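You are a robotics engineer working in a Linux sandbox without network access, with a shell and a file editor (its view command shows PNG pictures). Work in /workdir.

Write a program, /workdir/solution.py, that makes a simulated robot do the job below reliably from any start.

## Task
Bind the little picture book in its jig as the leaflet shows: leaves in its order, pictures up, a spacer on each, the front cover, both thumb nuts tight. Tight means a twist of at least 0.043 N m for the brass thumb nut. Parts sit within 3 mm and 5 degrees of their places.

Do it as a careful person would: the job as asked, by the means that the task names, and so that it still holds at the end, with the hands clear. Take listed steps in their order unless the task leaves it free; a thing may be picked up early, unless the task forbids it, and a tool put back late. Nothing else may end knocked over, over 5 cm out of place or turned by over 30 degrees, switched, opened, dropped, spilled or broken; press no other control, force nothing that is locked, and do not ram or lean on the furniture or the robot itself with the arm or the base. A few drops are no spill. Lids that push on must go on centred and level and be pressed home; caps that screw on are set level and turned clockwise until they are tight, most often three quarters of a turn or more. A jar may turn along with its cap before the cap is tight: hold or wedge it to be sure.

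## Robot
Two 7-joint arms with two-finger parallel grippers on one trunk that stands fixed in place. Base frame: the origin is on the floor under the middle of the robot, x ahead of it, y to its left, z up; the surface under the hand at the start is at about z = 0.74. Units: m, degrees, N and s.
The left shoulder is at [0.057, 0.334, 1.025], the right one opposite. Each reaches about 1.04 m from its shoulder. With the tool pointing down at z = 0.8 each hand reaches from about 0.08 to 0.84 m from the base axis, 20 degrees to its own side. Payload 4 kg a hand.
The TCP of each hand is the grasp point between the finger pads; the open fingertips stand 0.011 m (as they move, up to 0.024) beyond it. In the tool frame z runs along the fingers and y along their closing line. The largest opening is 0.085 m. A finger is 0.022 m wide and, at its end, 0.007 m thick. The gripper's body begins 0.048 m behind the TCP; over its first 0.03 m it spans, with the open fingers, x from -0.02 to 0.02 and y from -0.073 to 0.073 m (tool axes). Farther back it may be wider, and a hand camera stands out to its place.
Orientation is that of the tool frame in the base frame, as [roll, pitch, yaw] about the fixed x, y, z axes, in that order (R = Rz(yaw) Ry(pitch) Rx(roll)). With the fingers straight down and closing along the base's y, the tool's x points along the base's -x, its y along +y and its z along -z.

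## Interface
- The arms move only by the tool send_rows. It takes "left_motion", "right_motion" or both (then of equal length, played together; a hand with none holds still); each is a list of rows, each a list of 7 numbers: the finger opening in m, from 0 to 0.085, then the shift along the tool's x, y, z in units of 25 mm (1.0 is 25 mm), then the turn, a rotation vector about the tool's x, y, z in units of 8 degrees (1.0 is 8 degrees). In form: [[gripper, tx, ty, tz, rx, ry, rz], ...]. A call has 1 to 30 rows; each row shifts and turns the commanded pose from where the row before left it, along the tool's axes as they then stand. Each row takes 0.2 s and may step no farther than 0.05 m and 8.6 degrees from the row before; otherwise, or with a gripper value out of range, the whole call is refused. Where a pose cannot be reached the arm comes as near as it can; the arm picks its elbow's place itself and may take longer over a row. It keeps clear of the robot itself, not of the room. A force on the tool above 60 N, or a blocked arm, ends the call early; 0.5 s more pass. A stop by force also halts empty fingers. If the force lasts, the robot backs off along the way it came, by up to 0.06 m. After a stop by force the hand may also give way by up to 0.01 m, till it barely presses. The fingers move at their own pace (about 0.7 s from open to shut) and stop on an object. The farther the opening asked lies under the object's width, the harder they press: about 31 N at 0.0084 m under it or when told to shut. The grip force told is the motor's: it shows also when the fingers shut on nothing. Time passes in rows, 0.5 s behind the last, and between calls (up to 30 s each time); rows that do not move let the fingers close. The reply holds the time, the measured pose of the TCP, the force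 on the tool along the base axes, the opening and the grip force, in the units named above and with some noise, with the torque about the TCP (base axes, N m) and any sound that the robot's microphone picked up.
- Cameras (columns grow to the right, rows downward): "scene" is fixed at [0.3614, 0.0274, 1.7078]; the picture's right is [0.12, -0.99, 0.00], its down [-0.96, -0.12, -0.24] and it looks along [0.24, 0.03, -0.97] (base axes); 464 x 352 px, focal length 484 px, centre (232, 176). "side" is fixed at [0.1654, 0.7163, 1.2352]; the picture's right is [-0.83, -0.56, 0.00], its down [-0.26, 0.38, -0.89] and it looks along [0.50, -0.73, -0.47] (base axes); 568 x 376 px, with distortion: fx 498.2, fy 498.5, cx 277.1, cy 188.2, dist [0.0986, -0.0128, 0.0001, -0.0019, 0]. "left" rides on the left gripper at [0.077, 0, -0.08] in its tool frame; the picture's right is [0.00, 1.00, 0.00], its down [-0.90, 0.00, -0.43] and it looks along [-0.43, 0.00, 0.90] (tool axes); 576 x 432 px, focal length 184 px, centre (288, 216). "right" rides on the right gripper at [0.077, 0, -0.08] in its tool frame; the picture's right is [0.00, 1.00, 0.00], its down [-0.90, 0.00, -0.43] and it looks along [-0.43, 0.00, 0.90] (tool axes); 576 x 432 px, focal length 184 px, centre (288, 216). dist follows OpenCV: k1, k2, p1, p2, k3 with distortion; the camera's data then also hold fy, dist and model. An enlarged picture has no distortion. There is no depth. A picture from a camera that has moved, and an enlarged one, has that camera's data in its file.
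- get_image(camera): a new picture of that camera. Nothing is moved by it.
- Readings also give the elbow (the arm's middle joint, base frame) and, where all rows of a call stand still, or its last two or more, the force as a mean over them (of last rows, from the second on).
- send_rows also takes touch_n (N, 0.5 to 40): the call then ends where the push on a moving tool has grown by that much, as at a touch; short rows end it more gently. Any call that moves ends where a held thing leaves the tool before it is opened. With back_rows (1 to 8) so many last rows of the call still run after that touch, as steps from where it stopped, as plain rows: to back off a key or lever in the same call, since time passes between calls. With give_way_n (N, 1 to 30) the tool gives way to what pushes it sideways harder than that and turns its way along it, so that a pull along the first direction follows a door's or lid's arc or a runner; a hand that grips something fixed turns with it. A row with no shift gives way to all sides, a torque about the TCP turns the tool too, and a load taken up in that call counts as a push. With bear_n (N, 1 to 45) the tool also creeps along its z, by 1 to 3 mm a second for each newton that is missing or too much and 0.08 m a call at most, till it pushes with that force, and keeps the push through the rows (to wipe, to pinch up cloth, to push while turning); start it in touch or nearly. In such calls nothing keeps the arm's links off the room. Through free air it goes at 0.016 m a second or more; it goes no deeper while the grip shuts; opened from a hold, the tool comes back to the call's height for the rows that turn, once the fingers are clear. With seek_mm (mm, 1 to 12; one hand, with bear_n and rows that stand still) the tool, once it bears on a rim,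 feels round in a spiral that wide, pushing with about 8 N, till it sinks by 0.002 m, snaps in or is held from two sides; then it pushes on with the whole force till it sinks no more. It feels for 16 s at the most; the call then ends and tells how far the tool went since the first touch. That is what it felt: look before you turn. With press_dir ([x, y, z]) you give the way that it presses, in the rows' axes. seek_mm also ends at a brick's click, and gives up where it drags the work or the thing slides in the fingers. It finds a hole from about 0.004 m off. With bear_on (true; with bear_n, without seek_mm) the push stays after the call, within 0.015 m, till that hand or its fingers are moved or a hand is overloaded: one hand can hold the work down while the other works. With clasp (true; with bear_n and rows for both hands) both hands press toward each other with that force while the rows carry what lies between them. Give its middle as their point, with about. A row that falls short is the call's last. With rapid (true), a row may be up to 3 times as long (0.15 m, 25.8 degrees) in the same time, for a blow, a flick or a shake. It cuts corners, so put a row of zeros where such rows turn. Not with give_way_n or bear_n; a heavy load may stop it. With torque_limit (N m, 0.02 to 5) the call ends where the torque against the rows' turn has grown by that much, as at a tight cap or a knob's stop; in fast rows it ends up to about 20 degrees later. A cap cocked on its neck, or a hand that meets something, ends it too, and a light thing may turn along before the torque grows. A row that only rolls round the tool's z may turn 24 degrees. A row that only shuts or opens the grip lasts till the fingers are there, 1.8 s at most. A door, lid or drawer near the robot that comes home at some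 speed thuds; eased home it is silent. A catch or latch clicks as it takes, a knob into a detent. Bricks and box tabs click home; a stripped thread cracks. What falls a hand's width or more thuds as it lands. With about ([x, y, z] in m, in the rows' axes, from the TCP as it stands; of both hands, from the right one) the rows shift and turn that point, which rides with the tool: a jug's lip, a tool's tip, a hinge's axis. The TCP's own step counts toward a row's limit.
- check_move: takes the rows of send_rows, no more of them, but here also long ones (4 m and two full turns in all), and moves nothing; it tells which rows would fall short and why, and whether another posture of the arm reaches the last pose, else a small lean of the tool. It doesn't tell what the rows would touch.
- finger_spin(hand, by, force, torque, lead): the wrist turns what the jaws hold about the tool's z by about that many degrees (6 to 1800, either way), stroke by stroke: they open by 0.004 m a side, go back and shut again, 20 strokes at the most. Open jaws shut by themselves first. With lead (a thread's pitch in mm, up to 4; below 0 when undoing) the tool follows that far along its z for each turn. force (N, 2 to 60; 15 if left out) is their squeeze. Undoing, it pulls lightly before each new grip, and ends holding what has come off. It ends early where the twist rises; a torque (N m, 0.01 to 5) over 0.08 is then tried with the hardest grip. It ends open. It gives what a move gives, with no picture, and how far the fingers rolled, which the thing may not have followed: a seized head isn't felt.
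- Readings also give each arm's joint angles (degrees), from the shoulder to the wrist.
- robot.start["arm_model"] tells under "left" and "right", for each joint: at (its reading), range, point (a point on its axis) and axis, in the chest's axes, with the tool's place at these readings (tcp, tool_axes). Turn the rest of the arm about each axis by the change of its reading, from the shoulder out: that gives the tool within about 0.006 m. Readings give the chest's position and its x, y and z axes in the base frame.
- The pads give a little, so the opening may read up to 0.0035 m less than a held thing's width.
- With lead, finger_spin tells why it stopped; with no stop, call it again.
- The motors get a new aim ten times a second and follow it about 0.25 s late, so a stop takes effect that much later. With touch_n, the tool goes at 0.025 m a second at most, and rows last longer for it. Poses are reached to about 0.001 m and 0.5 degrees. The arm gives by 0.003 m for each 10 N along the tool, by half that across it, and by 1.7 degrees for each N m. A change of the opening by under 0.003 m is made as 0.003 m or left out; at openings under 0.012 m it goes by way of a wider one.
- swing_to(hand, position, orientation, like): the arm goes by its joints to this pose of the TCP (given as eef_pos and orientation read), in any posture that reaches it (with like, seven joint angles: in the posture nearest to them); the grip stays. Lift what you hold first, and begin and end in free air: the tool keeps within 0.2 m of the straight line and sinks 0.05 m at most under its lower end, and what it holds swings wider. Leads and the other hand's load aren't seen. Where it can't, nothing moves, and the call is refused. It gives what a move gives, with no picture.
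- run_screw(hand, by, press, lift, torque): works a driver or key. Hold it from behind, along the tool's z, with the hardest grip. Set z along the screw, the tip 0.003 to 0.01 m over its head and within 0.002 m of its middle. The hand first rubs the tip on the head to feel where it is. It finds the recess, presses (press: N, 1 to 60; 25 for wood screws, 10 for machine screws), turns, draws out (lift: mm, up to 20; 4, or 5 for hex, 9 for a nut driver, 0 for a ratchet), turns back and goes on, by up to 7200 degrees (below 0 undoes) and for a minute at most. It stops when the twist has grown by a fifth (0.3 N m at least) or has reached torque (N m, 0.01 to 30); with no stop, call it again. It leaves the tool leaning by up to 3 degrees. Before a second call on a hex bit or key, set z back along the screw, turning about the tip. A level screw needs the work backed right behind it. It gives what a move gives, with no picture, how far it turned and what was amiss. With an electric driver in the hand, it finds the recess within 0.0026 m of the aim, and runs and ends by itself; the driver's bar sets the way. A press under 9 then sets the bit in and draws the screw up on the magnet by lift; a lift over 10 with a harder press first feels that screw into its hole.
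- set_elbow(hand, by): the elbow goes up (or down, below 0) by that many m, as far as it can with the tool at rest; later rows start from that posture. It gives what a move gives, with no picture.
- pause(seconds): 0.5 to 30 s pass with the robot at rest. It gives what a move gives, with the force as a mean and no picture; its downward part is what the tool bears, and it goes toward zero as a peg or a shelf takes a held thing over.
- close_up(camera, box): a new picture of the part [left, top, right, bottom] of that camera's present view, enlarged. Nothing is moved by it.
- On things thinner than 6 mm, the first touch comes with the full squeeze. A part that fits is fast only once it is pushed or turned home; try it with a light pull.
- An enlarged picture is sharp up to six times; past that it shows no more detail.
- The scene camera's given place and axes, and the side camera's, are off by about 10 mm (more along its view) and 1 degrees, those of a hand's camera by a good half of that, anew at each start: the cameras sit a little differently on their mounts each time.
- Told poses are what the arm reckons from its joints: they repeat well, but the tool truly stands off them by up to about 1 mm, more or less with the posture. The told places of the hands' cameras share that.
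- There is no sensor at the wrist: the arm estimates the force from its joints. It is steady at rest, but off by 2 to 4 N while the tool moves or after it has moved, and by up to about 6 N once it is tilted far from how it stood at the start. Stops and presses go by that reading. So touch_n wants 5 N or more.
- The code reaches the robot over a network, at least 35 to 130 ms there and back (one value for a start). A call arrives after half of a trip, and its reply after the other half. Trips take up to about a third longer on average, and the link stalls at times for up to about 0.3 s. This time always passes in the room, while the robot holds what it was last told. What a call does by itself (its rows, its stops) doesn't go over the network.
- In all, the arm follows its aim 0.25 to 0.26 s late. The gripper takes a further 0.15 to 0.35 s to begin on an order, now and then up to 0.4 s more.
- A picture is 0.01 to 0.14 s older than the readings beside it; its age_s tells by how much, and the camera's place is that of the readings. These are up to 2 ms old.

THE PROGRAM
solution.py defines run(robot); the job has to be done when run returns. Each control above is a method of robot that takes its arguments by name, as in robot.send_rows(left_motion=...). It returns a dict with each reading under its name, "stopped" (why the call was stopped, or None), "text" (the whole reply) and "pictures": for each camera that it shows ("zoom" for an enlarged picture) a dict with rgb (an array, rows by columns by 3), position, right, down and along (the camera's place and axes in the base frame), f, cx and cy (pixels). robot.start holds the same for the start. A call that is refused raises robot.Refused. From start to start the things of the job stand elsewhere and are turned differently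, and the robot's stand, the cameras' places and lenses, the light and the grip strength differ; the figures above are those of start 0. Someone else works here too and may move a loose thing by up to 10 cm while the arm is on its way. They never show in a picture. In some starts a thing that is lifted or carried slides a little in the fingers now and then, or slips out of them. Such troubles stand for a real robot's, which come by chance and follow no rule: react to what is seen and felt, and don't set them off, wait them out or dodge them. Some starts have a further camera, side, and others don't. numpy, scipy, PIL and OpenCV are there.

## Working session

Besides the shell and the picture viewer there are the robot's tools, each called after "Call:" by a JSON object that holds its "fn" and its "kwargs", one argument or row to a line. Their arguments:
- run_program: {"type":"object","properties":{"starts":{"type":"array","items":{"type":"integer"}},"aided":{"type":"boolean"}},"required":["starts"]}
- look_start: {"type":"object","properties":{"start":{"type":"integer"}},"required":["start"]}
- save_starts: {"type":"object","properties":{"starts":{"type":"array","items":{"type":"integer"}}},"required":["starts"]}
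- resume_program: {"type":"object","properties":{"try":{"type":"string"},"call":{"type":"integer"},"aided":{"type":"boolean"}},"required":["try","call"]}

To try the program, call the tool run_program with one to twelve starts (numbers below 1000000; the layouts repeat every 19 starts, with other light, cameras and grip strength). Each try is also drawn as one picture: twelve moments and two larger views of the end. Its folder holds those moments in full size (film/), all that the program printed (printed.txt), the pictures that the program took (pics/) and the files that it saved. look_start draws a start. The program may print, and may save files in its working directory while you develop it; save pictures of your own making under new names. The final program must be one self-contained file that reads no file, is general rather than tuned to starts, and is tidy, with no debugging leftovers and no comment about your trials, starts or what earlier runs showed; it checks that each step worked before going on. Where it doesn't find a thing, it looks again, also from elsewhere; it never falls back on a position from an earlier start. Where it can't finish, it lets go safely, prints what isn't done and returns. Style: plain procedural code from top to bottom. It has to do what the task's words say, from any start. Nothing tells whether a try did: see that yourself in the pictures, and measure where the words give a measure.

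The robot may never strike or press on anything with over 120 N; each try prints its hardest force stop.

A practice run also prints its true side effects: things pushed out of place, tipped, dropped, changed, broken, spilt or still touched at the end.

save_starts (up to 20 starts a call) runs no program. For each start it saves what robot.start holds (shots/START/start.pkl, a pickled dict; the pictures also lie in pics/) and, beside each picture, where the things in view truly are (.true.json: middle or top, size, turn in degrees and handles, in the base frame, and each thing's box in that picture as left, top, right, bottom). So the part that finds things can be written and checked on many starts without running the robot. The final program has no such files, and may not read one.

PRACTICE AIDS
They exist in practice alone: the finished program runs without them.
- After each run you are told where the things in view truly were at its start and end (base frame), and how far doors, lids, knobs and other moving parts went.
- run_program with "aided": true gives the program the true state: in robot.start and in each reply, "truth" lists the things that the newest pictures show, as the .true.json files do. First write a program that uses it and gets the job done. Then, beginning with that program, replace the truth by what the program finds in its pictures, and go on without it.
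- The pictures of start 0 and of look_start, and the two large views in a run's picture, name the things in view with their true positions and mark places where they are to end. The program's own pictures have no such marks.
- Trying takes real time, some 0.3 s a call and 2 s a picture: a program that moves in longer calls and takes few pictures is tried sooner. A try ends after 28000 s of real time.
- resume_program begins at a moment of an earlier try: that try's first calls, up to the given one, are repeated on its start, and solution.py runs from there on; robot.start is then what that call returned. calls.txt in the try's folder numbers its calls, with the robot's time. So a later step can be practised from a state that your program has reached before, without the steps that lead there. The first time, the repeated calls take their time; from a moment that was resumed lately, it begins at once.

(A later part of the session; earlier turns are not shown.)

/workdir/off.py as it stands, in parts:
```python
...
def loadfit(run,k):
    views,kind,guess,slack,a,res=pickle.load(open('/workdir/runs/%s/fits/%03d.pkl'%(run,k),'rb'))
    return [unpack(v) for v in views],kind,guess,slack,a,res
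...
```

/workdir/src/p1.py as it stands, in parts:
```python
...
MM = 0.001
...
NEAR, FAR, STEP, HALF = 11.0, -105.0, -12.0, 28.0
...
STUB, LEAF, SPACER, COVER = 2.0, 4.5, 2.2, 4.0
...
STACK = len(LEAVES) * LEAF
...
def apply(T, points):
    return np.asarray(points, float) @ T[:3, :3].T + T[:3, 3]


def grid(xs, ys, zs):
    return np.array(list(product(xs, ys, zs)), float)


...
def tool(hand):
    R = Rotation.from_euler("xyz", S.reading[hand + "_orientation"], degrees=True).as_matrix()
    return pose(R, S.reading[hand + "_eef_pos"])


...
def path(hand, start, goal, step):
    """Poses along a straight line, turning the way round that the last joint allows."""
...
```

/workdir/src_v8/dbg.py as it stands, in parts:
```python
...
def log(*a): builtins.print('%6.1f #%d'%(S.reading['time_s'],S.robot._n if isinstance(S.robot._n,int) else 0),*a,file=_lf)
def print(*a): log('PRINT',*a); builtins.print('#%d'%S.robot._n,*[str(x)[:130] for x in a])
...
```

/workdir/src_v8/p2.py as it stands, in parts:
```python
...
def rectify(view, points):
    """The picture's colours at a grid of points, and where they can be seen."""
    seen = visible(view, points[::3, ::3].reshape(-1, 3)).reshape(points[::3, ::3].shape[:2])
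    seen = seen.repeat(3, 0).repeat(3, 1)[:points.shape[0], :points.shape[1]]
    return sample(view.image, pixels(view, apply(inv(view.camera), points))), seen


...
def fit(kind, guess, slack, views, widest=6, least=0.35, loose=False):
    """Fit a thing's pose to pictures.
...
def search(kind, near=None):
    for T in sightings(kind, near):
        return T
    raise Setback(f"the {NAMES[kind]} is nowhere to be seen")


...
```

View /tmp/m.jpg

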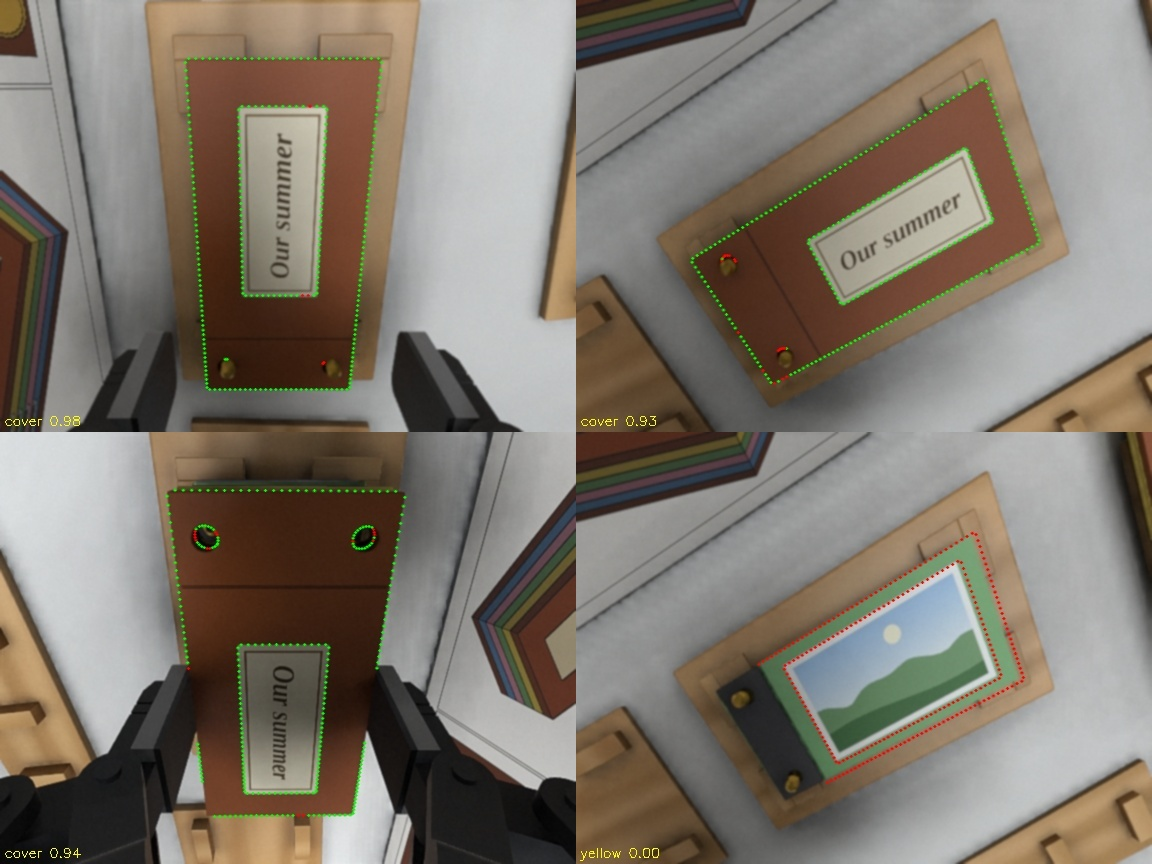

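```bash
cd /workdir && for s in 138 139 140 141 142 144 145 146 147 149 162 167; do echo == $s; awk '/STEP -20/{f=1} f' runs/046_start$s/log.txt | grep "NUTZ\|fit_top\|PLAN nut\|RELEASE\|NUT gap None\|left the tool" | cut -c1-150 | awk '/NUTZ/{c=3} c-->0' | sed 's/fit_top cover//' | head -24; done
```

```text
== 138
 367.9 #365 NUTZ (626.2 37.0 791.2|0.0 -0.0 52.7)
 367.9 #366 fit134  q 0.66 n 70 (610.0 38.6 779.1|0.1 0.1 89.9) d (1.3 -0.6 -0.4|0.1 0.1 -0.3) jig: (1.3 -0.6 17.6|0.1 0.1 -0.3)
 369.1 #368 fit135  q 0.85 n 90 (610.3 38.6 778.9|0.3 0.4 89.8) d (0.0 -0.3 -0.1|0.3 0.4 -0.0) jig: (1.3 -0.9 17.5|0.3 0.4 -0.4)
 375.5 #377 NUTZ (629.5 37.5 789.2|0.1 -0.1 53.1)
 381.6 #380 PLAN nut ('left', -50, 0, [-50])
 644.0 #435 fit145  q 1.00 n 239 (610.5 38.8 779.4|-0.5 0.3 90.8) d (1.1 -1.0 -0.3|-0.5 0.3 0.5) jig: (1.1 -1.0 17.7|-0.5 0.3 0.5)
 661.5 #452 NUTZ (585.3 37.2 791.4|-0.1 0.1 52.9)
 661.5 #453 fit152  q 0.71 n 74 (610.6 39.5 779.1|0.5 0.6 90.6) d (2.6 -1.3 -0.4|0.5 0.6 0.5) jig: (2.6 -1.3 17.6|0.5 0.6 0.5)
 662.7 #455 fit153  q 0.81 n 85 (610.7 39.5 779.5|0.4 0.3 90.7) d (-0.0 -0.1 0.3|-0.1 -0.2 0.0) jig: (2.6 -1.4 17.9|0.4 0.3 0.5)
 669.1 #464 NUTZ (590.2 38.2 789.1|0.1 -0.3 53.0)
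 675.1 #467 PLAN nut ('left', -50, 0, [-50])
 935.3 #521 fit163  q 1.00 n 239 (610.5 38.5 779.3|-0.6 0.4 91.0) d (0.9 -1.0 -0.4|-0.6 0.4 0.8) jig: (0.9 -1.0 17.6|-0.6 0.4 0.8)
== 139
 556.7 #538 NUTZ (630.4 90.8 791.1|0.0 -0.0 43.1)
 556.7 #539 fit187  q 0.97 n 154 (610.0 87.3 778.8|-0.1 -0.1 90.0) d (-0.4 -1.3 -0.3|-0.1 -0.1 0.0) jig: (-0.4 -1.3 17.7|-0.1 -0.1 0.0)
 558.0 #541 fit188  q 0.92 n 153 (610.0 87.2 779.2|-0.2 -0.2 90.0) d (-0.1 -0.0 0.3|-0.1 -0.0 0.1) jig: (-0.5 -1.3 18.0|-0.2 -0.2 0.1)
 564.0 #549 NUTZ (630.6 87.1 788.9|0.0 -0.0 43.1)
 570.1 #552 PLAN nut ('left', -50, 0, [-50])
 815.5 #601 fit198  q 0.98 n 234 (610.1 87.1 779.2|-0.1 0.1 91.2) d (-0.4 -0.3 -0.2|-0.1 0.1 1.3) jig: (-0.4 -0.3 17.8|-0.1 0.1 1.3)
 832.8 #618 NUTZ (590.3 91.6 791.1|0.1 -0.1 43.2)
 832.8 #619 fit205  q 0.93 n 224 (609.7 86.8 779.0|0.8 -0.2 91.0) d (-1.0 0.1 -0.4|0.8 -0.2 1.2) jig: (-1.0 0.1 17.6|0.8 -0.2 1.2)
 834.1 #621 fit206  q 0.87 n 214 (609.8 87.1 779.5|0.5 -0.6 91.1) d (0.3 -0.0 0.5|-0.2 -0.3 0.0) jig: (-0.7 0.1 18.1|0.5 -0.6 1.2)
 840.7 #629 NUTZ (590.6 87.1 788.8|-0.1 -0.1 42.7)
 847.5 #632 PLAN nut ('left', -50, 0, [-50])
1091.8 #681 fit216  q 0.99 n 229 (609.2 87.6 779.0|0.0 0.2 91.8) d (0.0 0.4 -0.2|0.0 0.2 2.0) jig: (0.0 0.4 17.8|0.0 0.2 2.0)
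== 140
 401.6 #367 NUTZ (626.7 -14.0 791.3|0.0 0.1 52.7)
 401.6 #368 fit138  q 0.60 n 63 (610.4 -10.6 779.2|0.4 0.3 90.1) d (2.3 -0.0 -0.5|0.4 0.3 0.1) jig: (2.3 -0.0 17.5|0.4 0.3 0.1)
 402.9 #370 fit139  q 0.56 n 59 (610.1 -10.8 782.8|0.6 -1.0 90.0) d (-0.2 0.3 3.5|0.2 -1.3 -0.2) jig: (2.1 0.2 21.1|0.6 -1.0 -0.1)
 404.9 #371 NUTZ (626.6 -14.0 791.2|0.0 0.1 52.7)
 411.1 #374 PLAN nut ('right', 50, 0, [50])
 416.3 #378 NUT gap None
 604.3 #583 NUTZ (627.5 -13.6 793.3|0.2 -0.2 8.0)
 604.3 #584 fit739  q 0.00 n 0 (610.2 -13.3 779.6|0.0 0.0 90.1) d (0.0 0.0 0.0|0.0 0.0 0.0) jig: (0.0 0.0 18.0|0.0 0.0 0.0)
 605.7 #586 fit740  q 0.00 n 0 (610.2 -13.3 779.6|0.0 0.0 90.1) d (0.0 0.0 0.0|0.0 0.0 0.0) jig: (0.0 0.0 18.0|0.0 0.0 0.0)
 611.8 #594 NUTZ (630.8 -12.0 791.4|-0.2 0.1 8.0)
 617.9 #597 PLAN nut ('right', 50, 0, [50])
 869.9 #654 fit751  q 1.00 n 231 (610.7 -12.9 779.7|-0.7 0.1 91.6) d (-0.2 -0.2 -0.3|-0.7 0.1 1.5) jig: (-0.2 -0.2 17.7|-0.7 0.1 1.5)
1020.0 #790 NUTZ (595.6 -15.1 807.6|-110.1 8.8 -153.2)
1020.0 #790 RELEASE nut (595.6 -15.1 807.6|-110.1 8.8 -153.2) slant 110
1079.7 #834 NUTZ (596.6 -20.1 798.1|0.1 19.8 59.8)
1079.7 #834 RELEASE nut (596.6 -20.1 798.1|0.1 19.8 59.8) slant 20
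1100.8 #861 fit1272  q 1.00 n 231 (611.0 -12.6 779.6|-0.7 0.2 91.3) d (-0.3 -0.6 -0.2|-0.7 0.2 1.2) jig: (-0.3 -0.6 17.8|-0.7 0.2 1.2)
1174.7 #919 NUTZ (586.4 -13.6 791.8|0.1 0.1 -36.5)
1174.7 #920 fit1316  q 0.73 n 76 (610.3 -9.5 781.0|0.7 0.6 91.2) d (3.5 -0.5 1.3|0.7 0.6 1.2) jig: (3.5 -0.5 19.3|0.7 0.6 1.2)
1176.0 #922 fit1317  q 0.74 n 78 (610.2 -9.4 781.7|0.7 0.3 91.2) d (0.1 0.0 0.7|-0.0 -0.3 -0.0) jig: (3.6 -0.5 20.0|0.7 0.3 1.1)
1182.9 #931 NUTZ (590.6 -12.4 789.6|-0.3 -0.3 -37.0)
1189.0 #934 PLAN nut ('right', 50, 0, [50])
1419.6 #983 fit1327  q 1.00 n 230 (610.2 -11.3 779.4|-0.9 0.2 90.8) d (1.1 -0.3 -0.2|-0.9 0.2 0.6) jig: (1.1 -0.3 17.8|-0.9 0.2 0.6)
== 141
 380.7 #352 NUTZ (625.8 36.8 791.2|-0.1 -0.2 53.3)
 380.7 #353 fit133  q 0.68 n 72 (609.6 39.7 778.5|0.5 0.9 89.6) d (2.8 0.1 -0.6|0.5 0.9 -0.3) jig: (2.8 0.1 17.4|0.5 0.9 -0.3)
 382.2 #355 fit134  q 0.72 n 76 (609.5 39.6 779.0|0.9 0.9 89.6) d (-0.1 0.0 0.5|0.4 0.0 -0.0) jig: (2.7 0.2 17.9|0.9 0.9 -0.3)
 389.4 #364 NUTZ (629.2 37.9 788.8|0.1 0.2 52.8)
 395.8 #367 PLAN nut ('left', -50, 0, [-50])
 660.8 #421 fit144  q 1.00 n 230 (610.0 37.5 778.9|-0.3 0.4 90.0) d (-0.0 -0.4 -0.5|-0.3 0.4 0.1) jig: (-0.0 -0.4 17.5|-0.3 0.4 0.1)
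 679.0 #438 NUTZ (585.6 36.8 791.1|0.0 0.1 53.0)
 679.0 #439 fit151  q 0.81 n 85 (609.6 38.7 780.4|0.2 -0.2 90.2) d (1.7 -0.1 1.0|0.2 -0.2 0.3) jig: (1.7 -0.1 19.0|0.2 -0.2 0.3)
 680.3 #441 fit152  q 0.83 n 87 (609.5 38.9 780.5|-0.1 -0.4 90.1) d (0.2 0.1 0.1|-0.3 -0.2 -0.0) jig: (1.9 -0.0 19.1|-0.1 -0.4 0.3)
 687.6 #450 NUTZ (590.1 37.7 789.1|0.1 0.0 52.5)
 694.0 #453 PLAN nut ('left', -50, 0, [-50])
 957.9 #508 fit162  q 1.00 n 229 (609.9 37.4 778.9|-0.2 0.4 90.8) d (0.0 -0.1 -0.3|-0.2 0.4 0.9) jig: (0.0 -0.1 17.7|-0.2 0.4 0.9)
== 142
 361.9 #353 NUTZ (626.9 36.7 791.4|-0.1 0.2 52.8)
 361.9 #354 fit144  q 0.57 n 60 (610.1 39.3 778.8|0.8 0.6 89.7) d (2.0 -0.0 -0.5|0.8 0.6 -0.2) jig: (2.0 -0.0 17.5|0.8 0.6 -0.2)
 363.2 #356 fit145  q 0.62 n 65 (610.1 39.1 779.6|0.9 -0.2 89.7) d (-0.2 0.1 0.8|0.1 -0.8 -0.0) jig: (1.8 0.0 18.3|0.9 -0.2 -0.2)
 370.4 #365 NUTZ (630.6 38.0 789.1|0.2 -0.2 53.3)
 376.3 #368 PLAN nut ('left', -50, 0, [-50])
 638.4 #422 fit155  q 1.00 n 232 (610.3 38.2 779.0|-0.2 0.2 90.2) d (0.7 0.4 -0.5|-0.2 0.2 0.3) jig: (0.7 0.4 17.5|-0.2 0.2 0.3)
 744.8 #497 NUTZ (590.3 41.3 791.3|0.0 0.2 -1.5)
 744.8 #498 fit184  q 0.98 n 227 (610.0 37.6 779.4|-0.4 -0.2 90.3) d (-0.1 0.3 0.1|-0.4 -0.2 0.1) jig: (-0.1 0.3 18.1|-0.4 -0.2 0.1)
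 746.3 #500 fit185  q 0.98 n 243 (609.8 37.8 779.3|-0.2 -0.3 90.2) d (0.2 0.2 -0.1|0.3 -0.1 -0.1) jig: (0.1 0.5 18.0|-0.2 -0.3 0.0)
 752.7 #509 NUTZ (590.4 37.8 788.9|-0.0 -0.4 -2.0)
 758.6 #512 PLAN nut ('left', -50, 0, [-50])
1014.5 #564 fit195  q 1.00 n 231 (610.4 37.2 779.1|-0.2 0.2 89.4) d (-0.4 0.3 -0.6|-0.2 0.2 -0.5) jig: (-0.4 0.3 17.4|-0.2 0.2 -0.5)
== 144
 465.1 #430 NUTZ (680.1 91.0 791.3|0.1 -0.1 43.0)
 465.1 #431 fit177  q 0.95 n 156 (660.0 86.8 780.1|-0.0 -0.1 89.7) d (0.1 -0.4 0.0|-0.0 -0.1 -0.0) jig: (0.1 -0.4 18.0|-0.0 -0.1 -0.0)
 466.5 #433 fit178  q 0.90 n 159 (659.9 86.9 780.1|-0.1 -0.1 89.7) d (0.1 0.1 -0.0|-0.1 0.0 -0.0) jig: (0.3 -0.3 18.0|-0.1 -0.1 -0.1)
 474.2 #442 NUTZ (680.3 86.6 789.2|-0.1 0.3 42.9)
 480.3 #445 PLAN nut ('left', -50, 0, [-50])
 727.6 #494 fit188  q 1.00 n 231 (660.7 85.7 779.3|0.2 0.4 91.6) d (-0.2 -0.4 -0.4|0.2 0.4 1.8) jig: (-0.2 -0.4 17.6|0.2 0.4 1.8)
 746.2 #511 NUTZ (641.5 90.0 791.3|-0.1 -0.0 43.1)
 746.2 #512 fit195  q 0.99 n 230 (660.9 86.0 780.2|0.3 -0.1 91.3) d (-0.2 -0.0 0.5|0.3 -0.1 1.5) jig: (-0.2 -0.0 18.5|0.3 -0.1 1.5)
 747.6 #514 fit196  q 0.96 n 235 (660.8 86.0 780.2|0.2 -0.3 91.3) d (-0.0 0.2 -0.0|-0.1 -0.2 0.0) jig: (-0.2 0.2 18.5|0.2 -0.3 1.5)
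 754.4 #522 NUTZ (641.8 86.2 789.1|-0.1 -0.1 42.7)
 760.7 #525 PLAN nut ('left', -50, 0, [-50])
1007.4 #574 fit206  q 1.00 n 229 (660.8 86.2 779.6|0.3 0.5 91.5) d (0.3 -0.3 -0.2|0.3 0.5 1.7) jig: (0.3 -0.3 17.8|0.3 0.5 1.7)
== 145
 403.3 #404 NUTZ (676.4 -62.8 791.6|0.1 -0.1 53.0)
 403.3 #405 fit149  q 0.57 n 60 (660.8 -59.4 779.4|0.6 0.1 89.4) d (2.7 -0.2 -0.6|0.6 0.1 -0.4) jig: (2.7 -0.2 17.4|0.6 0.1 -0.4)
 404.6 #407 fit150  q 0.52 n 55 (660.7 -59.6 782.7|0.8 -2.3 89.4) d (-0.2 0.1 3.3|0.1 -2.3 -0.1) jig: (2.5 -0.1 20.6|0.8 -2.3 -0.5)
 406.6 #408 NUTZ (676.3 -62.7 791.5|0.1 -0.1 53.0)
 412.6 #411 PLAN nut ('right', 50, 0, [50])
 418.4 #416 NUT gap None
 480.8 #479 NUTZ (479.8 -205.2 748.9|0.1 21.8 90.2)
 480.8 #479 RELEASE nut (479.8 -205.2 748.9|0.1 21.8 90.2) slant 22
 496.9 #492 fit243  q 1.00 n 232 (661.1 -62.1 780.1|-0.4 0.0 89.4) d (-0.4 0.1 -0.2|-0.4 0.0 -0.5) jig: (-0.4 0.1 17.8|-0.4 0.0 -0.5)
 543.8 #543 NUTZ (677.0 -62.4 792.1|-0.2 -0.0 98.0)
 543.8 #544 fit265  q 0.51 n 54 (660.8 -61.1 779.4|0.6 -0.2 89.4) d (1.0 0.0 -0.6|0.6 -0.2 -0.4) jig: (1.0 0.0 17.4|0.6 -0.2 -0.4)
 545.0 #546 fit266  q 0.60 n 64 (660.8 -61.1 779.8|0.5 -0.1 89.4) d (-0.0 0.0 0.4|-0.1 0.0 -0.0) jig: (1.0 0.1 17.8|0.5 -0.1 -0.5)
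 551.7 #555 NUTZ (681.3 -62.3 789.9|0.1 -0.1 98.0)
 557.7 #558 PLAN nut ('right', 50, 0, [50])
 788.8 #606 fit276  q 1.00 n 231 (661.6 -62.3 779.8|-0.6 0.1 90.3) d (-0.4 -0.2 -0.4|-0.6 0.1 0.5) jig: (-0.4 -0.2 17.6|-0.6 0.1 0.5)
 805.5 #623 NUTZ (637.5 -63.2 791.4|-0.1 -0.2 52.9)
 805.5 #624 fit283  q 0.50 n 53 (660.7 -59.6 783.7|-0.0 -0.4 90.2) d (2.8 -0.1 3.6|-0.0 -0.4 0.6) jig: (2.8 -0.1 21.6|-0.0 -0.4 0.6)
 806.7 #626 fit284  q 0.57 n 60 (660.6 -59.5 784.0|-0.3 -0.6 90.3) d (0.1 0.1 0.3|-0.2 -0.3 0.0) jig: (2.9 0.0 21.9|-0.3 -0.6 0.6)
 812.6 #634 NUTZ (640.8 -62.9 789.3|-0.1 0.3 52.9)
 818.6 #637 PLAN nut ('right', 50, 0, [50])
1048.7 #686 fit294  q 1.00 n 230 (661.2 -61.8 780.0|-0.7 0.1 90.5) d (0.5 0.1 -0.2|-0.7 0.1 0.6) jig: (0.5 0.1 17.8|-0.7 0.1 0.6)
== 146
 429.5 #423 NUTZ (631.7 90.8 791.0|-0.3 -0.1 42.8)
 429.5 #424 fit177  q 0.00 n 0 (610.8 87.0 779.6|0.0 0.0 90.2) d (0.0 -0.0 0.0|0.0 0.0 0.0) jig: (0.0 -0.0 18.0|0.0 0.0 0.0)
 430.7 #426 fit178  q 0.87 n 158 (611.1 86.6 779.4|-0.7 0.5 90.7) d (-0.5 -0.3 -0.2|-0.7 0.5 0.5) jig: (-0.5 -0.3 17.8|-0.7 0.5 0.5)
 436.8 #434 NUTZ (631.0 86.9 788.7|0.2 0.1 42.4)
 442.9 #437 PLAN nut ('left', -50, 0, [-50])
 687.4 #486 fit188  q 0.98 n 226 (611.0 86.4 779.5|-0.1 0.3 91.5) d (-0.4 -0.0 -0.6|-0.1 0.3 1.3) jig: (-0.4 -0.0 17.4|-0.1 0.3 1.3)
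 704.1 #503 NUTZ (591.8 90.4 791.4|-0.1 0.1 42.8)
 704.1 #504 fit195  q 0.94 n 219 (610.8 86.4 779.6|-0.4 -0.0 91.4) d (-0.3 0.4 -0.3|-0.4 -0.0 1.1) jig: (-0.3 0.4 17.7|-0.4 -0.0 1.1)
 705.3 #506 fit196  q 0.94 n 231 (611.0 86.3 779.4|-0.4 0.1 91.4) d (-0.1 -0.1 -0.1|-0.0 0.1 0.0) jig: (-0.5 0.3 17.5|-0.4 0.1 1.1)
 712.2 #515 NUTZ (591.7 86.5 789.0|-0.1 -0.2 43.3)
 718.3 #518 PLAN nut ('left', -50, 0, [-50])
 961.6 #566 fit206  q 0.97 n 223 (611.6 87.7 779.3|-0.2 0.3 91.7) d (0.7 -0.5 -0.6|-0.2 0.3 1.6) jig: (0.7 -0.5 17.4|-0.2 0.3 1.6)
== 147
 377.2 #362 NUTZ (626.6 35.9 791.2|-0.1 -0.1 52.6)
 377.2 #363 fit138  q 0.49 n 51 (609.7 36.1 779.5|0.0 0.2 90.0) d (-0.4 0.4 -0.1|0.0 0.2 0.1) jig: (-0.4 0.4 17.9|0.0 0.2 0.1)
 378.5 #365 fit139  q 0.57 n 60 (609.9 36.0 779.5|-0.1 -0.0 90.1) d (-0.1 -0.2 -0.0|-0.2 -0.2 0.1) jig: (-0.5 0.2 17.9|-0.1 -0.0 0.2)
 385.5 #374 NUTZ (629.4 36.9 788.9|0.4 0.1 53.1)
 391.6 #377 PLAN nut ('left', -50, 0, [-50])
 654.9 #431 fit149  q 0.97 n 224 (610.0 36.3 779.6|-0.3 0.3 89.8) d (-0.5 0.7 -0.4|-0.3 0.3 -0.1) jig: (-0.5 0.7 17.6|-0.3 0.3 -0.1)
 671.8 #448 NUTZ (586.0 35.9 792.3|0.0 0.1 53.1)
 671.8 #449 fit156  q 0.58 n 61 (609.6 35.6 779.9|-0.7 -0.2 90.2) d (-0.8 0.7 -0.2|-0.7 -0.2 0.3) jig: (-0.8 0.7 17.8|-0.7 -0.2 0.3)
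 673.0 #451 fit157  q 0.55 n 58 (609.6 35.6 779.6|-0.6 -0.3 90.1) d (0.0 -0.0 -0.3|0.0 -0.0 -0.0) jig: (-0.7 0.6 17.5|-0.6 -0.3 0.3)
 680.1 #460 NUTZ (590.1 37.3 790.0|0.0 -0.3 53.2)
 686.3 #463 PLAN nut ('left', -50, 0, [-50])
 948.3 #518 fit167  q 1.00 n 238 (611.4 37.6 779.4|-0.4 0.2 90.0) d (0.6 -0.6 -0.8|-0.4 0.2 0.1) jig: (0.6 -0.6 17.2|-0.4 0.2 0.1)
== 149
 371.4 #349 NUTZ (625.6 37.1 791.4|0.0 -0.1 52.7)
 371.4 #350 fit127  q 0.56 n 59 (609.5 39.8 778.8|0.3 -0.5 89.9) d (2.9 0.3 -0.9|0.3 -0.5 -0.1) jig: (2.9 0.3 17.1|0.3 -0.5 -0.1)
 372.7 #352 fit128  q 0.66 n 70 (609.5 39.9 779.0|0.4 -0.1 89.9) d (0.0 0.0 0.2|0.1 0.4 -0.1) jig: (3.0 0.3 17.3|0.4 -0.1 -0.2)
 379.7 #361 NUTZ (629.6 37.5 788.9|-0.1 -0.1 53.3)
 386.0 #364 PLAN nut ('left', -50, 0, [-50])
 649.5 #418 fit138  q 0.99 n 234 (610.2 38.0 779.0|-0.2 0.2 89.8) d (0.8 -0.5 -0.9|-0.2 0.2 -0.3) jig: (0.8 -0.5 17.1|-0.2 0.2 -0.3)
 666.5 #435 NUTZ (586.6 37.2 791.3|0.0 -0.3 52.8)
 666.5 #436 fit145  q 0.54 n 57 (610.2 40.3 779.6|-0.1 0.5 89.8) d (3.5 -0.5 0.1|-0.1 0.5 -0.2) jig: (3.5 -0.5 18.1|-0.1 0.5 -0.2)
 667.8 #438 fit146  q 0.62 n 65 (610.2 40.2 780.2|0.3 0.4 89.8) d (-0.1 -0.0 0.5|0.4 -0.1 -0.0) jig: (3.4 -0.5 18.6|0.3 0.4 -0.3)
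 674.8 #447 NUTZ (590.6 37.5 788.8|0.0 0.4 52.8)
 681.0 #450 PLAN nut ('left', -50, 0, [-50])
 944.1 #505 fit156  q 0.98 n 233 (610.1 38.5 779.2|-0.3 0.4 89.7) d (1.1 -0.2 -0.6|-0.3 0.4 -0.2) jig: (1.1 -0.2 17.4|-0.3 0.4 -0.2)
== 162
 404.2 #371 NUTZ (725.7 -13.2 791.3|-0.1 -0.1 32.5)
 404.2 #372 fit133  q 0.39 n 42 (709.8 -13.0 778.7|-0.8 1.9 90.4) d (0.2 0.1 -0.5|-0.8 1.9 0.6) jig: (0.2 0.1 17.5|-0.8 1.9 0.6)
 405.5 #374 fit134  q 0.44 n 47 (709.7 -13.0 779.0|-1.0 2.2 90.5) d (-0.0 0.1 0.3|-0.2 0.2 0.0) jig: (0.2 0.2 17.8|-1.0 2.2 0.6)
 412.0 #383 NUTZ (730.0 -13.1 788.4|0.1 0.2 33.1)
 418.1 #386 PLAN nut ('right', 30, 15, [30])
 758.4 #558 fit146  q 0.99 n 235 (708.7 -13.4 778.6|-0.0 0.1 89.6) d (-0.2 0.3 -0.5|-0.0 0.1 -0.8) jig: (-0.2 0.3 17.5|-0.0 0.1 -0.8)
 775.1 #575 NUTZ (685.1 -13.5 791.1|0.0 -0.0 53.1)
 775.1 #576 fit153  q 0.67 n 70 (708.4 -13.9 778.7|0.1 0.3 89.7) d (-0.5 0.2 -0.1|0.1 0.3 -0.7) jig: (-0.5 0.2 17.9|0.1 0.3 -0.7)
 776.4 #578 fit154  q 0.70 n 74 (708.5 -13.9 778.4|0.0 0.3 89.8) d (0.1 -0.1 -0.3|-0.1 -0.0 0.0) jig: (-0.4 0.1 17.6|0.0 0.3 -0.7)
 783.1 #587 NUTZ (689.1 -12.0 788.7|0.0 -0.0 53.1)
 789.3 #590 PLAN nut ('right', 50, 0, [50])
1027.0 #639 fit164  q 0.96 n 228 (708.7 -13.2 778.4|-0.1 0.3 90.8) d (-0.0 0.2 -0.8|-0.1 0.3 0.3) jig: (-0.0 0.2 17.2|-0.1 0.3 0.3)
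== 167
 511.9 #433 NUTZ (776.5 -10.1 791.4|-0.4 -0.1 67.9)
 511.9 #434 fit151  q 0.17 n 18 (758.8 -10.8 780.8|0.2 0.1 90.6) d (0.4 1.0 0.3|0.2 0.1 0.5) jig: (0.4 1.0 18.3|0.2 0.1 0.5)
 513.2 #436 fit152  q 0.00 n 0 (758.8 -10.8 780.8|0.2 0.1 90.6) d (0.0 -0.0 0.0|-0.0 0.0 0.0) jig: (0.4 1.0 18.3|0.2 0.1 0.5)
 520.4 #445 NUTZ (779.7 -11.3 789.1|0.3 0.0 67.9)
 526.8 #448 PLAN nut ('right', 20, 27, [20])
 884.0 #620 fit164  q 1.00 n 238 (757.5 -12.3 780.1|-0.3 0.1 90.8) d (0.2 -0.9 -0.3|-0.3 0.1 -0.5) jig: (0.2 -0.9 17.7|-0.3 0.1 -0.5)
 902.2 #637 NUTZ (732.6 -13.3 791.0|-0.1 0.2 32.7)
 902.2 #638 fit171  q 0.50 n 54 (757.6 -12.8 780.0|0.5 -0.0 90.7) d (0.2 -1.1 -0.4|0.5 -0.0 -0.6) jig: (0.2 -1.1 17.6|0.5 -0.0 -0.6)
 903.6 #640 fit172  q 0.54 n 58 (757.7 -12.7 779.9|0.5 0.1 90.7) d (0.1 -0.1 -0.1|0.0 0.1 -0.0) jig: (0.3 -1.2 17.6|0.5 0.1 -0.6)
 910.3 #649 NUTZ (736.5 -12.8 789.1|-0.0 0.3 33.2)
 916.7 #652 PLAN nut ('right', 30, 18, [30])
1264.9 #824 fit184  q 0.97 n 231 (755.7 -13.3 779.9|-0.5 0.2 89.8) d (-0.3 0.1 -0.5|-0.5 0.2 -1.9) jig: (-0.3 0.1 17.5|-0.5 0.2 -1.9)
```

```bash
cd /workdir && cat > /tmp/t2.py <<'E'
exec(open('/workdir/off.py').read())
import re
def pairs(run):
    L=[l for l in open('/workdir/runs/%s/log.txt'%run) if 'NUTZ' in l or 'fit_top cover' in l or 'PLAN' in l]
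    for a,b,c in zip(L,L[1:],L[2:]):
        if 'NUTZ' in a and 'fit_top' in b and 'fit_top' in c: yield int(re.search(r'fit(\d+)',b)[1])
for run in ['044_start134','039_start108','041_start129','044_start133','035_start52']+[os.path.basename(d) for d in sorted(glob.glob('runs/046_*'))]+sys.argv[1:]:
  for k in pairs(run):
    (v0,),_,g0,_,_,_=loadfit(run,k); (v1,),*_=loadfit(run,k+1)
    face=apply(g0,np.stack(np.meshgrid(np.arange(-40,NEAR,.5),np.arange(-HALF,HALF,.5),[COVER],indexing='ij'),-1)[:,:,0]*MM)
    way=(v1.tool-v0.tool)[:3,3]
    c0,s0=rectify(v0,face)
    res=[rectify(v1,face+s*way) for s in (0,.25,.5,.75,1)]
    seen=s0&res[0][1]&res[-1][1]
    out=[]
    for c,_ in res:
        d=np.log((c+6)/(c0+6)); d=(d-cv2.GaussianBlur(d*seen[...,None],(0,0),12)/(cv2.GaussianBlur(seen*1.,(0,0),12)[...,None]+1e-6))[seen]
        d2=np.log((c+6)/(c0+6))[seen]
        out.append((np.sqrt((d**2).mean()),d2.std(0).mean()))
    out=np.array(out)*100
    print(run,k,seen.sum(),out[:,0],out[:,1],'%.2f %.2f'%(out[0,0]/out[-1,0],out[0,1]/out[-1,1]))
E
python3 /tmp/t2.py
```

```text
044_start134 179 8121 [16.23 12.03  8.56 11.93 16.35] [17.52 13.    9.16 12.01 16.43] 0.99 1.07
039_start108 184 7989 [ 9.08 11.39 14.87 17.8  20.77] [11.01 13.01 16.48 19.97 24.23] 0.44 0.45
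039_start108 190 7968 [ 4.62 10.66 16.27 19.4  21.69] [ 7.77 12.16 18.1  22.92 27.43] 0.21 0.28
039_start108 196 7833 [ 4.66 10.   14.7  17.75 20.56] [ 8.18 11.92 16.28 19.87 24.14] 0.23 0.34
041_start129 24 2418 [18.24 17.14 16.48 16.2  17.49] [19.02 18.14 18.02 18.39 20.28] 1.04 0.94
044_start133 195 8211 [ 8.19 11.02 18.15 21.42 23.3 ] [11.55 13.66 20.88 25.6  29.17] 0.35 0.40
035_start52 372 2259 [13.93 12.22  7.78  6.15  5.78] [19.95 14.74  8.4   6.41  6.02] 2.41 3.32
035_start52 379 9528 [22.05 21.93 21.76 21.6  21.44] [25.34 25.04 24.67 24.3  23.92] 1.03 1.06
046_start138 134 3135 [17.57 17.68 16.75 14.97 13.85] [20.06 19.49 18.   16.2  15.83] 1.27 1.27
046_start138 152 2559 [12.93 13.85 16.4  16.21 16.41] [15.56 15.8  18.18 19.49 21.81] 0.79 0.71
046_start139 187 2682 [21.48 21.6  21.84 20.78 22.08] [22.78 22.7  23.37 23.44 26.38] 0.97 0.86
046_start139 205 8652 [ 9.95 12.55 16.48 18.73 20.39] [12.   14.72 19.65 23.32 26.59] 0.49 0.45
046_start140 138 2883 [20.18 19.19 18.14 15.9  14.02] [23.44 21.83 20.33 18.05 16.24] 1.44 1.44
046_start140 739 2853 [26.   27.75 28.83 29.38 29.85] [28.9  29.6  30.02 30.24 30.8 ] 0.87 0.94
046_start140 1316 2487 [17.47 17.32 17.75 18.97 19.46] [18.76 18.31 18.84 20.76 22.92] 0.90 0.82
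046_start141 133 2625 [15.85 15.19 14.28 12.1  11.34] [18.39 17.1  15.77 13.61 13.31] 1.40 1.38
046_start141 151 2394 [13.53 14.91 16.92 18.31 18.85] [14.62 15.71 17.97 20.15 22.17] 0.72 0.66
046_start142 144 2829 [16.67 15.7  13.92 11.51 10.2 ] [19.51 18.24 16.36 13.64 12.12] 1.63 1.61
046_start142 184 8553 [ 9.03 11.75 16.5  19.66 21.16] [10.72 12.99 18.07 22.86 26.53] 0.43 0.40
046_start144 177 2730 [15.89 17.95 20.25 21.31 24.56] [17.31 19.1  22.18 24.93 29.98] 0.65 0.58
046_start144 195 8604 [ 7.55 10.1  14.85 18.27 20.51] [10.12 12.13 16.9  21.38 25.19] 0.37 0.40
046_start145 149 2946 [20.07 19.45 17.78 14.83 12.57] [22.26 21.25 19.29 16.18 14.01] 1.60 1.59
046_start145 265 2892 [18.75 17.45 16.88 14.18 11.18] [21.8  19.98 18.86 16.14 13.49] 1.68 1.62
046_start145 283 2511 [13.48 14.02 15.25 16.58 18.15] [15.16 15.33 16.77 18.52 20.92] 0.74 0.73
046_start146 177 2757 [24.3  24.37 27.72 29.28 31.05] [27.63 25.84 28.96 31.24 34.2 ] 0.78 0.81
046_start146 195 8499 [11.58 18.17 22.37 24.   25.29] [13.54 20.5  26.13 29.54 32.81] 0.46 0.41
046_start147 138 2757 [19.94 19.06 16.94 13.57 10.87] [23.36 22.03 19.51 15.91 13.29] 1.83 1.76
046_start147 156 2586 [15.82 16.79 18.95 20.9  22.19] [17.44 18.13 20.3  22.47 24.77] 0.71 0.70
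046_start149 127 2727 [19.02 18.18 16.89 14.43 13.08] [21.41 20.08 18.51 16.18 15.19] 1.45 1.41
046_start149 145 2373 [11.1  11.29 14.42 15.76 16.23] [13.22 12.95 15.78 18.   20.44] 0.68 0.65
046_start162 133 2412 [22.34 24.5  28.97 27.48 25.42] [23.6  25.3  30.07 30.06 30.17] 0.88 0.78
046_start162 153 2700 [13.18 13.94 16.55 19.23 20.93] [15.19 15.57 17.95 20.77 23.1 ] 0.63 0.66
046_start167 151 1881 [15.78 18.66 21.68 24.04 26.16] [16.39 19.01 21.87 24.21 26.38] 0.60 0.62
046_start167 171 2523 [12.62 12.81 13.15 14.41 16.49] [14.81 15.55 16.57 18.36 20.9 ] 0.77 0.71
```

```bash
cd /workdir && python3 -c "
import cv2,numpy as np
ims=[cv2.imread('runs/%s/fits/%03d.jpg'%k) for k in (('046_start140',138),('046_start140',139),('046_start146',177),('046_start146',178),('046_start167',151),('046_start167',152))]
cv2.imwrite('/tmp/m.jpg',np.vstack([np.hstack(ims[i:i+2]) for i in (0,2,4)]))"
```

```text
(no output)
```

View /tmp/m.jpg

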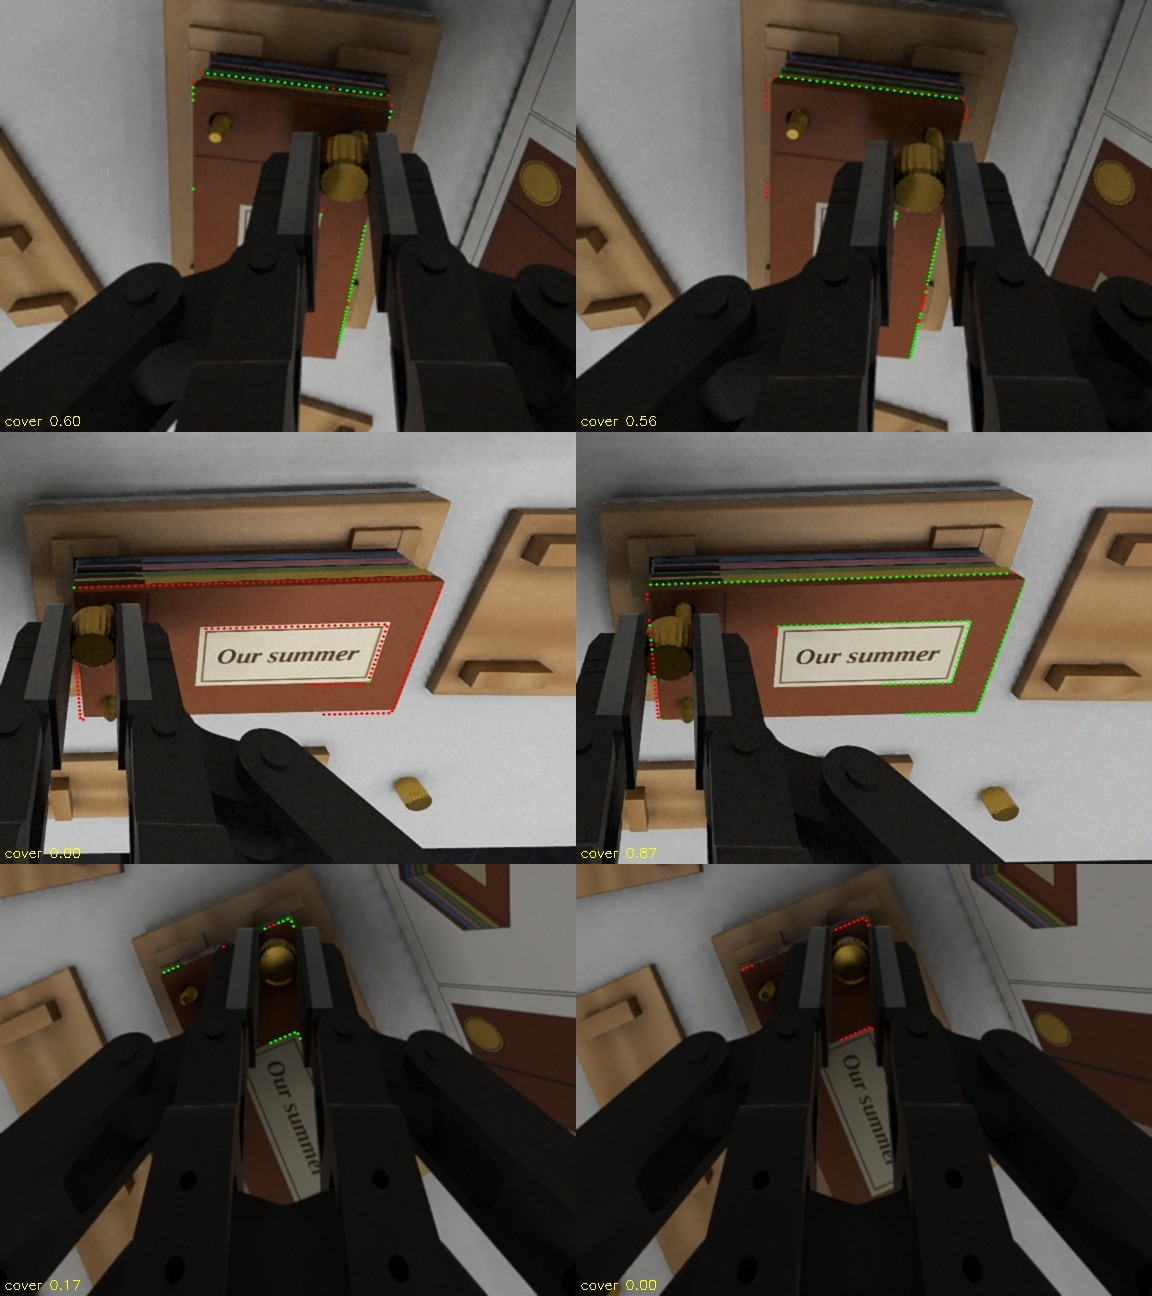

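```bash
cd /workdir && cat > /tmp/t3.py <<'E'
exec(open('/workdir/off.py').read())
import re
def groups(run):
    g=[];last=None
    for l in open('/workdir/runs/%s/log.txt'%run):
        if 'measure_jig' in l: last=int(re.search(r'fit(\d+)',l)[1])
        if ' TIP ' in l or 'has slid' in l: g.append(last)
        if 'TAKE' in l and g: yield g; g=[]
    if g: yield g
for d in sorted(glob.glob('runs/039_*')+glob.glob('runs/04[0146]_*')):
  run=os.path.basename(d); out=[]
  for g in groups(run):
    (v0,),_,g0,_,_,J=loadfit(run,g[0])
    face=apply(J,grid(range(-60,21),range(-38,39),[STACK+COVER]).reshape(81,77,3)*MM)
    v0.blockers=v0.blockers[:-2]
    c0,s0=rectify(v0,face)
    for k in g[1:]:
        (v1,),*_=loadfit(run,k)
        c,_=rectify(v1,face)
        m=lambda c,s:(norm(np.log((c+6)/(c0+6)),axis=-1)[s]>0.5).mean()
        # what a 12 mm shift would look like
        h=v0.tool[:3,0]*(1,1,0); c2,s2=rectify(v0,face+0.012*h/norm(h))
        out.append('%d:%.2f/%.2f(%d)'%(k,m(c,s0),m(c2,s0&s2),s0.sum()))
  print(run,*out)
E
python3 /tmp/t3.py
```

```text
039_start100 147:0.04/0.43(4209) 160:0.05/0.51(3570)
039_start101 132:0.01/0.60(4785) 145:0.00/0.58(6189)
039_start102 244:0.03/0.40(4269) 293:0.06/0.50(3591)
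039_start103 129:0.05/0.41(4506) 142:0.04/0.48(3735)
039_start104 137:0.03/0.42(4113) 150:0.03/0.54(6183)
039_start105 144:0.08/0.57(3216) 158:0.08/0.58(3840)
039_start106 132:0.04/0.60(4179) 145:0.03/0.52(6189)
039_start107 152:0.04/0.41(4395) 200:0.08/0.51(3651)
039_start108 170:0.08/0.57(3924) 183:0.01/0.52(6117) 187:0.01/0.52(6117) 189:0.02/0.52(6117) 193:0.01/0.52(6117) 195:0.02/0.52(6117) 199:0.02/0.52(6117) 201:0.02/0.52(6117)
039_start109 147:0.04/0.42(4395) 194:0.04/0.54(3702)
039_start110 147:0.10/0.68(2250) 162:0.05/0.54(3663)
039_start111 133:0.02/0.41(4611) 168:0.02/0.52(3813)
040_start112 133:0.03/0.46(4197) 175:0.06/0.53(3657)
040_start113 132:0.04/0.61(4080) 145:0.01/0.58(6189)
040_start114 134:0.09/0.59(4188) 147:0.01/0.57(6117)
040_start115
040_start116 172:0.03/0.54(3303) 185:0.00/0.59(6153)
040_start117 160:0.06/0.39(4641) 173:0.04/0.49(3825)
040_start118 165:0.02/0.43(3987) 178:0.03/0.52(3549)
040_start119 132:0.02/0.43(4002) 145:0.02/0.49(3636)
040_start120 176:0.03/0.58(4251) 189:0.00/0.56(6153)
040_start121 192:0.02/0.38(4104) 205:0.04/0.51(3486)
040_start124 153:0.04/0.56(2892) 167:0.05/0.50(3552)
040_start129 129:0.09/0.65(2382)
041_start129 8:0.02/0.65(2436) 23:0.03/0.56(3813) 27:0.03/0.56(3813) 29:0.05/0.56(3813)
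044_start115 149:0.03/0.65(4287) 165:0.00/0.60(6153)
044_start129 153:0.06/0.67(2382) 171:0.04/0.57(3813)
044_start130 148:0.02/0.41(4323) 164:0.02/0.48(3678)
044_start131 133:0.04/0.43(4365) 149:0.05/0.51(3597)
044_start132 169:0.11/0.59(4116) 185:0.02/0.56(6144)
044_start133 178:0.09/0.59(4284) 194:0.03/0.55(6153) 199:0.02/0.55(6153) 202:0.02/0.55(6153)
044_start134 162:0.17/0.58(4467) 178:0.01/0.55(6132) 183:0.53/0.55(6132)
044_start135 134:0.05/0.57(3252) 150:0.02/0.58(6147)
044_start136 168:0.05/0.44(4497) 184:0.04/0.54(3789)
044_start137 168:0.04/0.43(4326) 184:0.08/0.53(3807)
044_start143 161:0.04/0.55(3111) 179:0.06/0.51(3705)
044_start148 139:0.04/0.70(2196) 157:0.03/0.57(3636)
046_start138 138:0.04/0.42(4542) 156:0.06/0.51(3888)
046_start139 191:0.03/0.60(3972) 209:0.00/0.56(6153)
046_start140 743:0.08/0.51(4296) 1320:0.05/0.55(3663)
046_start141 137:0.05/0.41(4437) 155:0.02/0.50(3663)
046_start142 148:0.05/0.39(4608) 188:0.02/0.49(6117)
046_start144 181:0.03/0.59(4062) 199:0.00/0.55(6117)
046_start145 269:0.03/0.41(4296) 287:0.08/0.54(3663)
046_start146 181:0.06/0.63(4278) 199:0.00/0.57(6111)
046_start147 142:0.03/0.42(4431) 160:0.05/0.53(3729)
046_start149 131:0.01/0.39(4197) 149:0.03/0.46(3771)
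046_start162 137:0.04/0.53(3270) 157:0.06/0.53(3879)
046_start167 155:0.03/0.68(2409) 175:0.04/0.61(3831)
```

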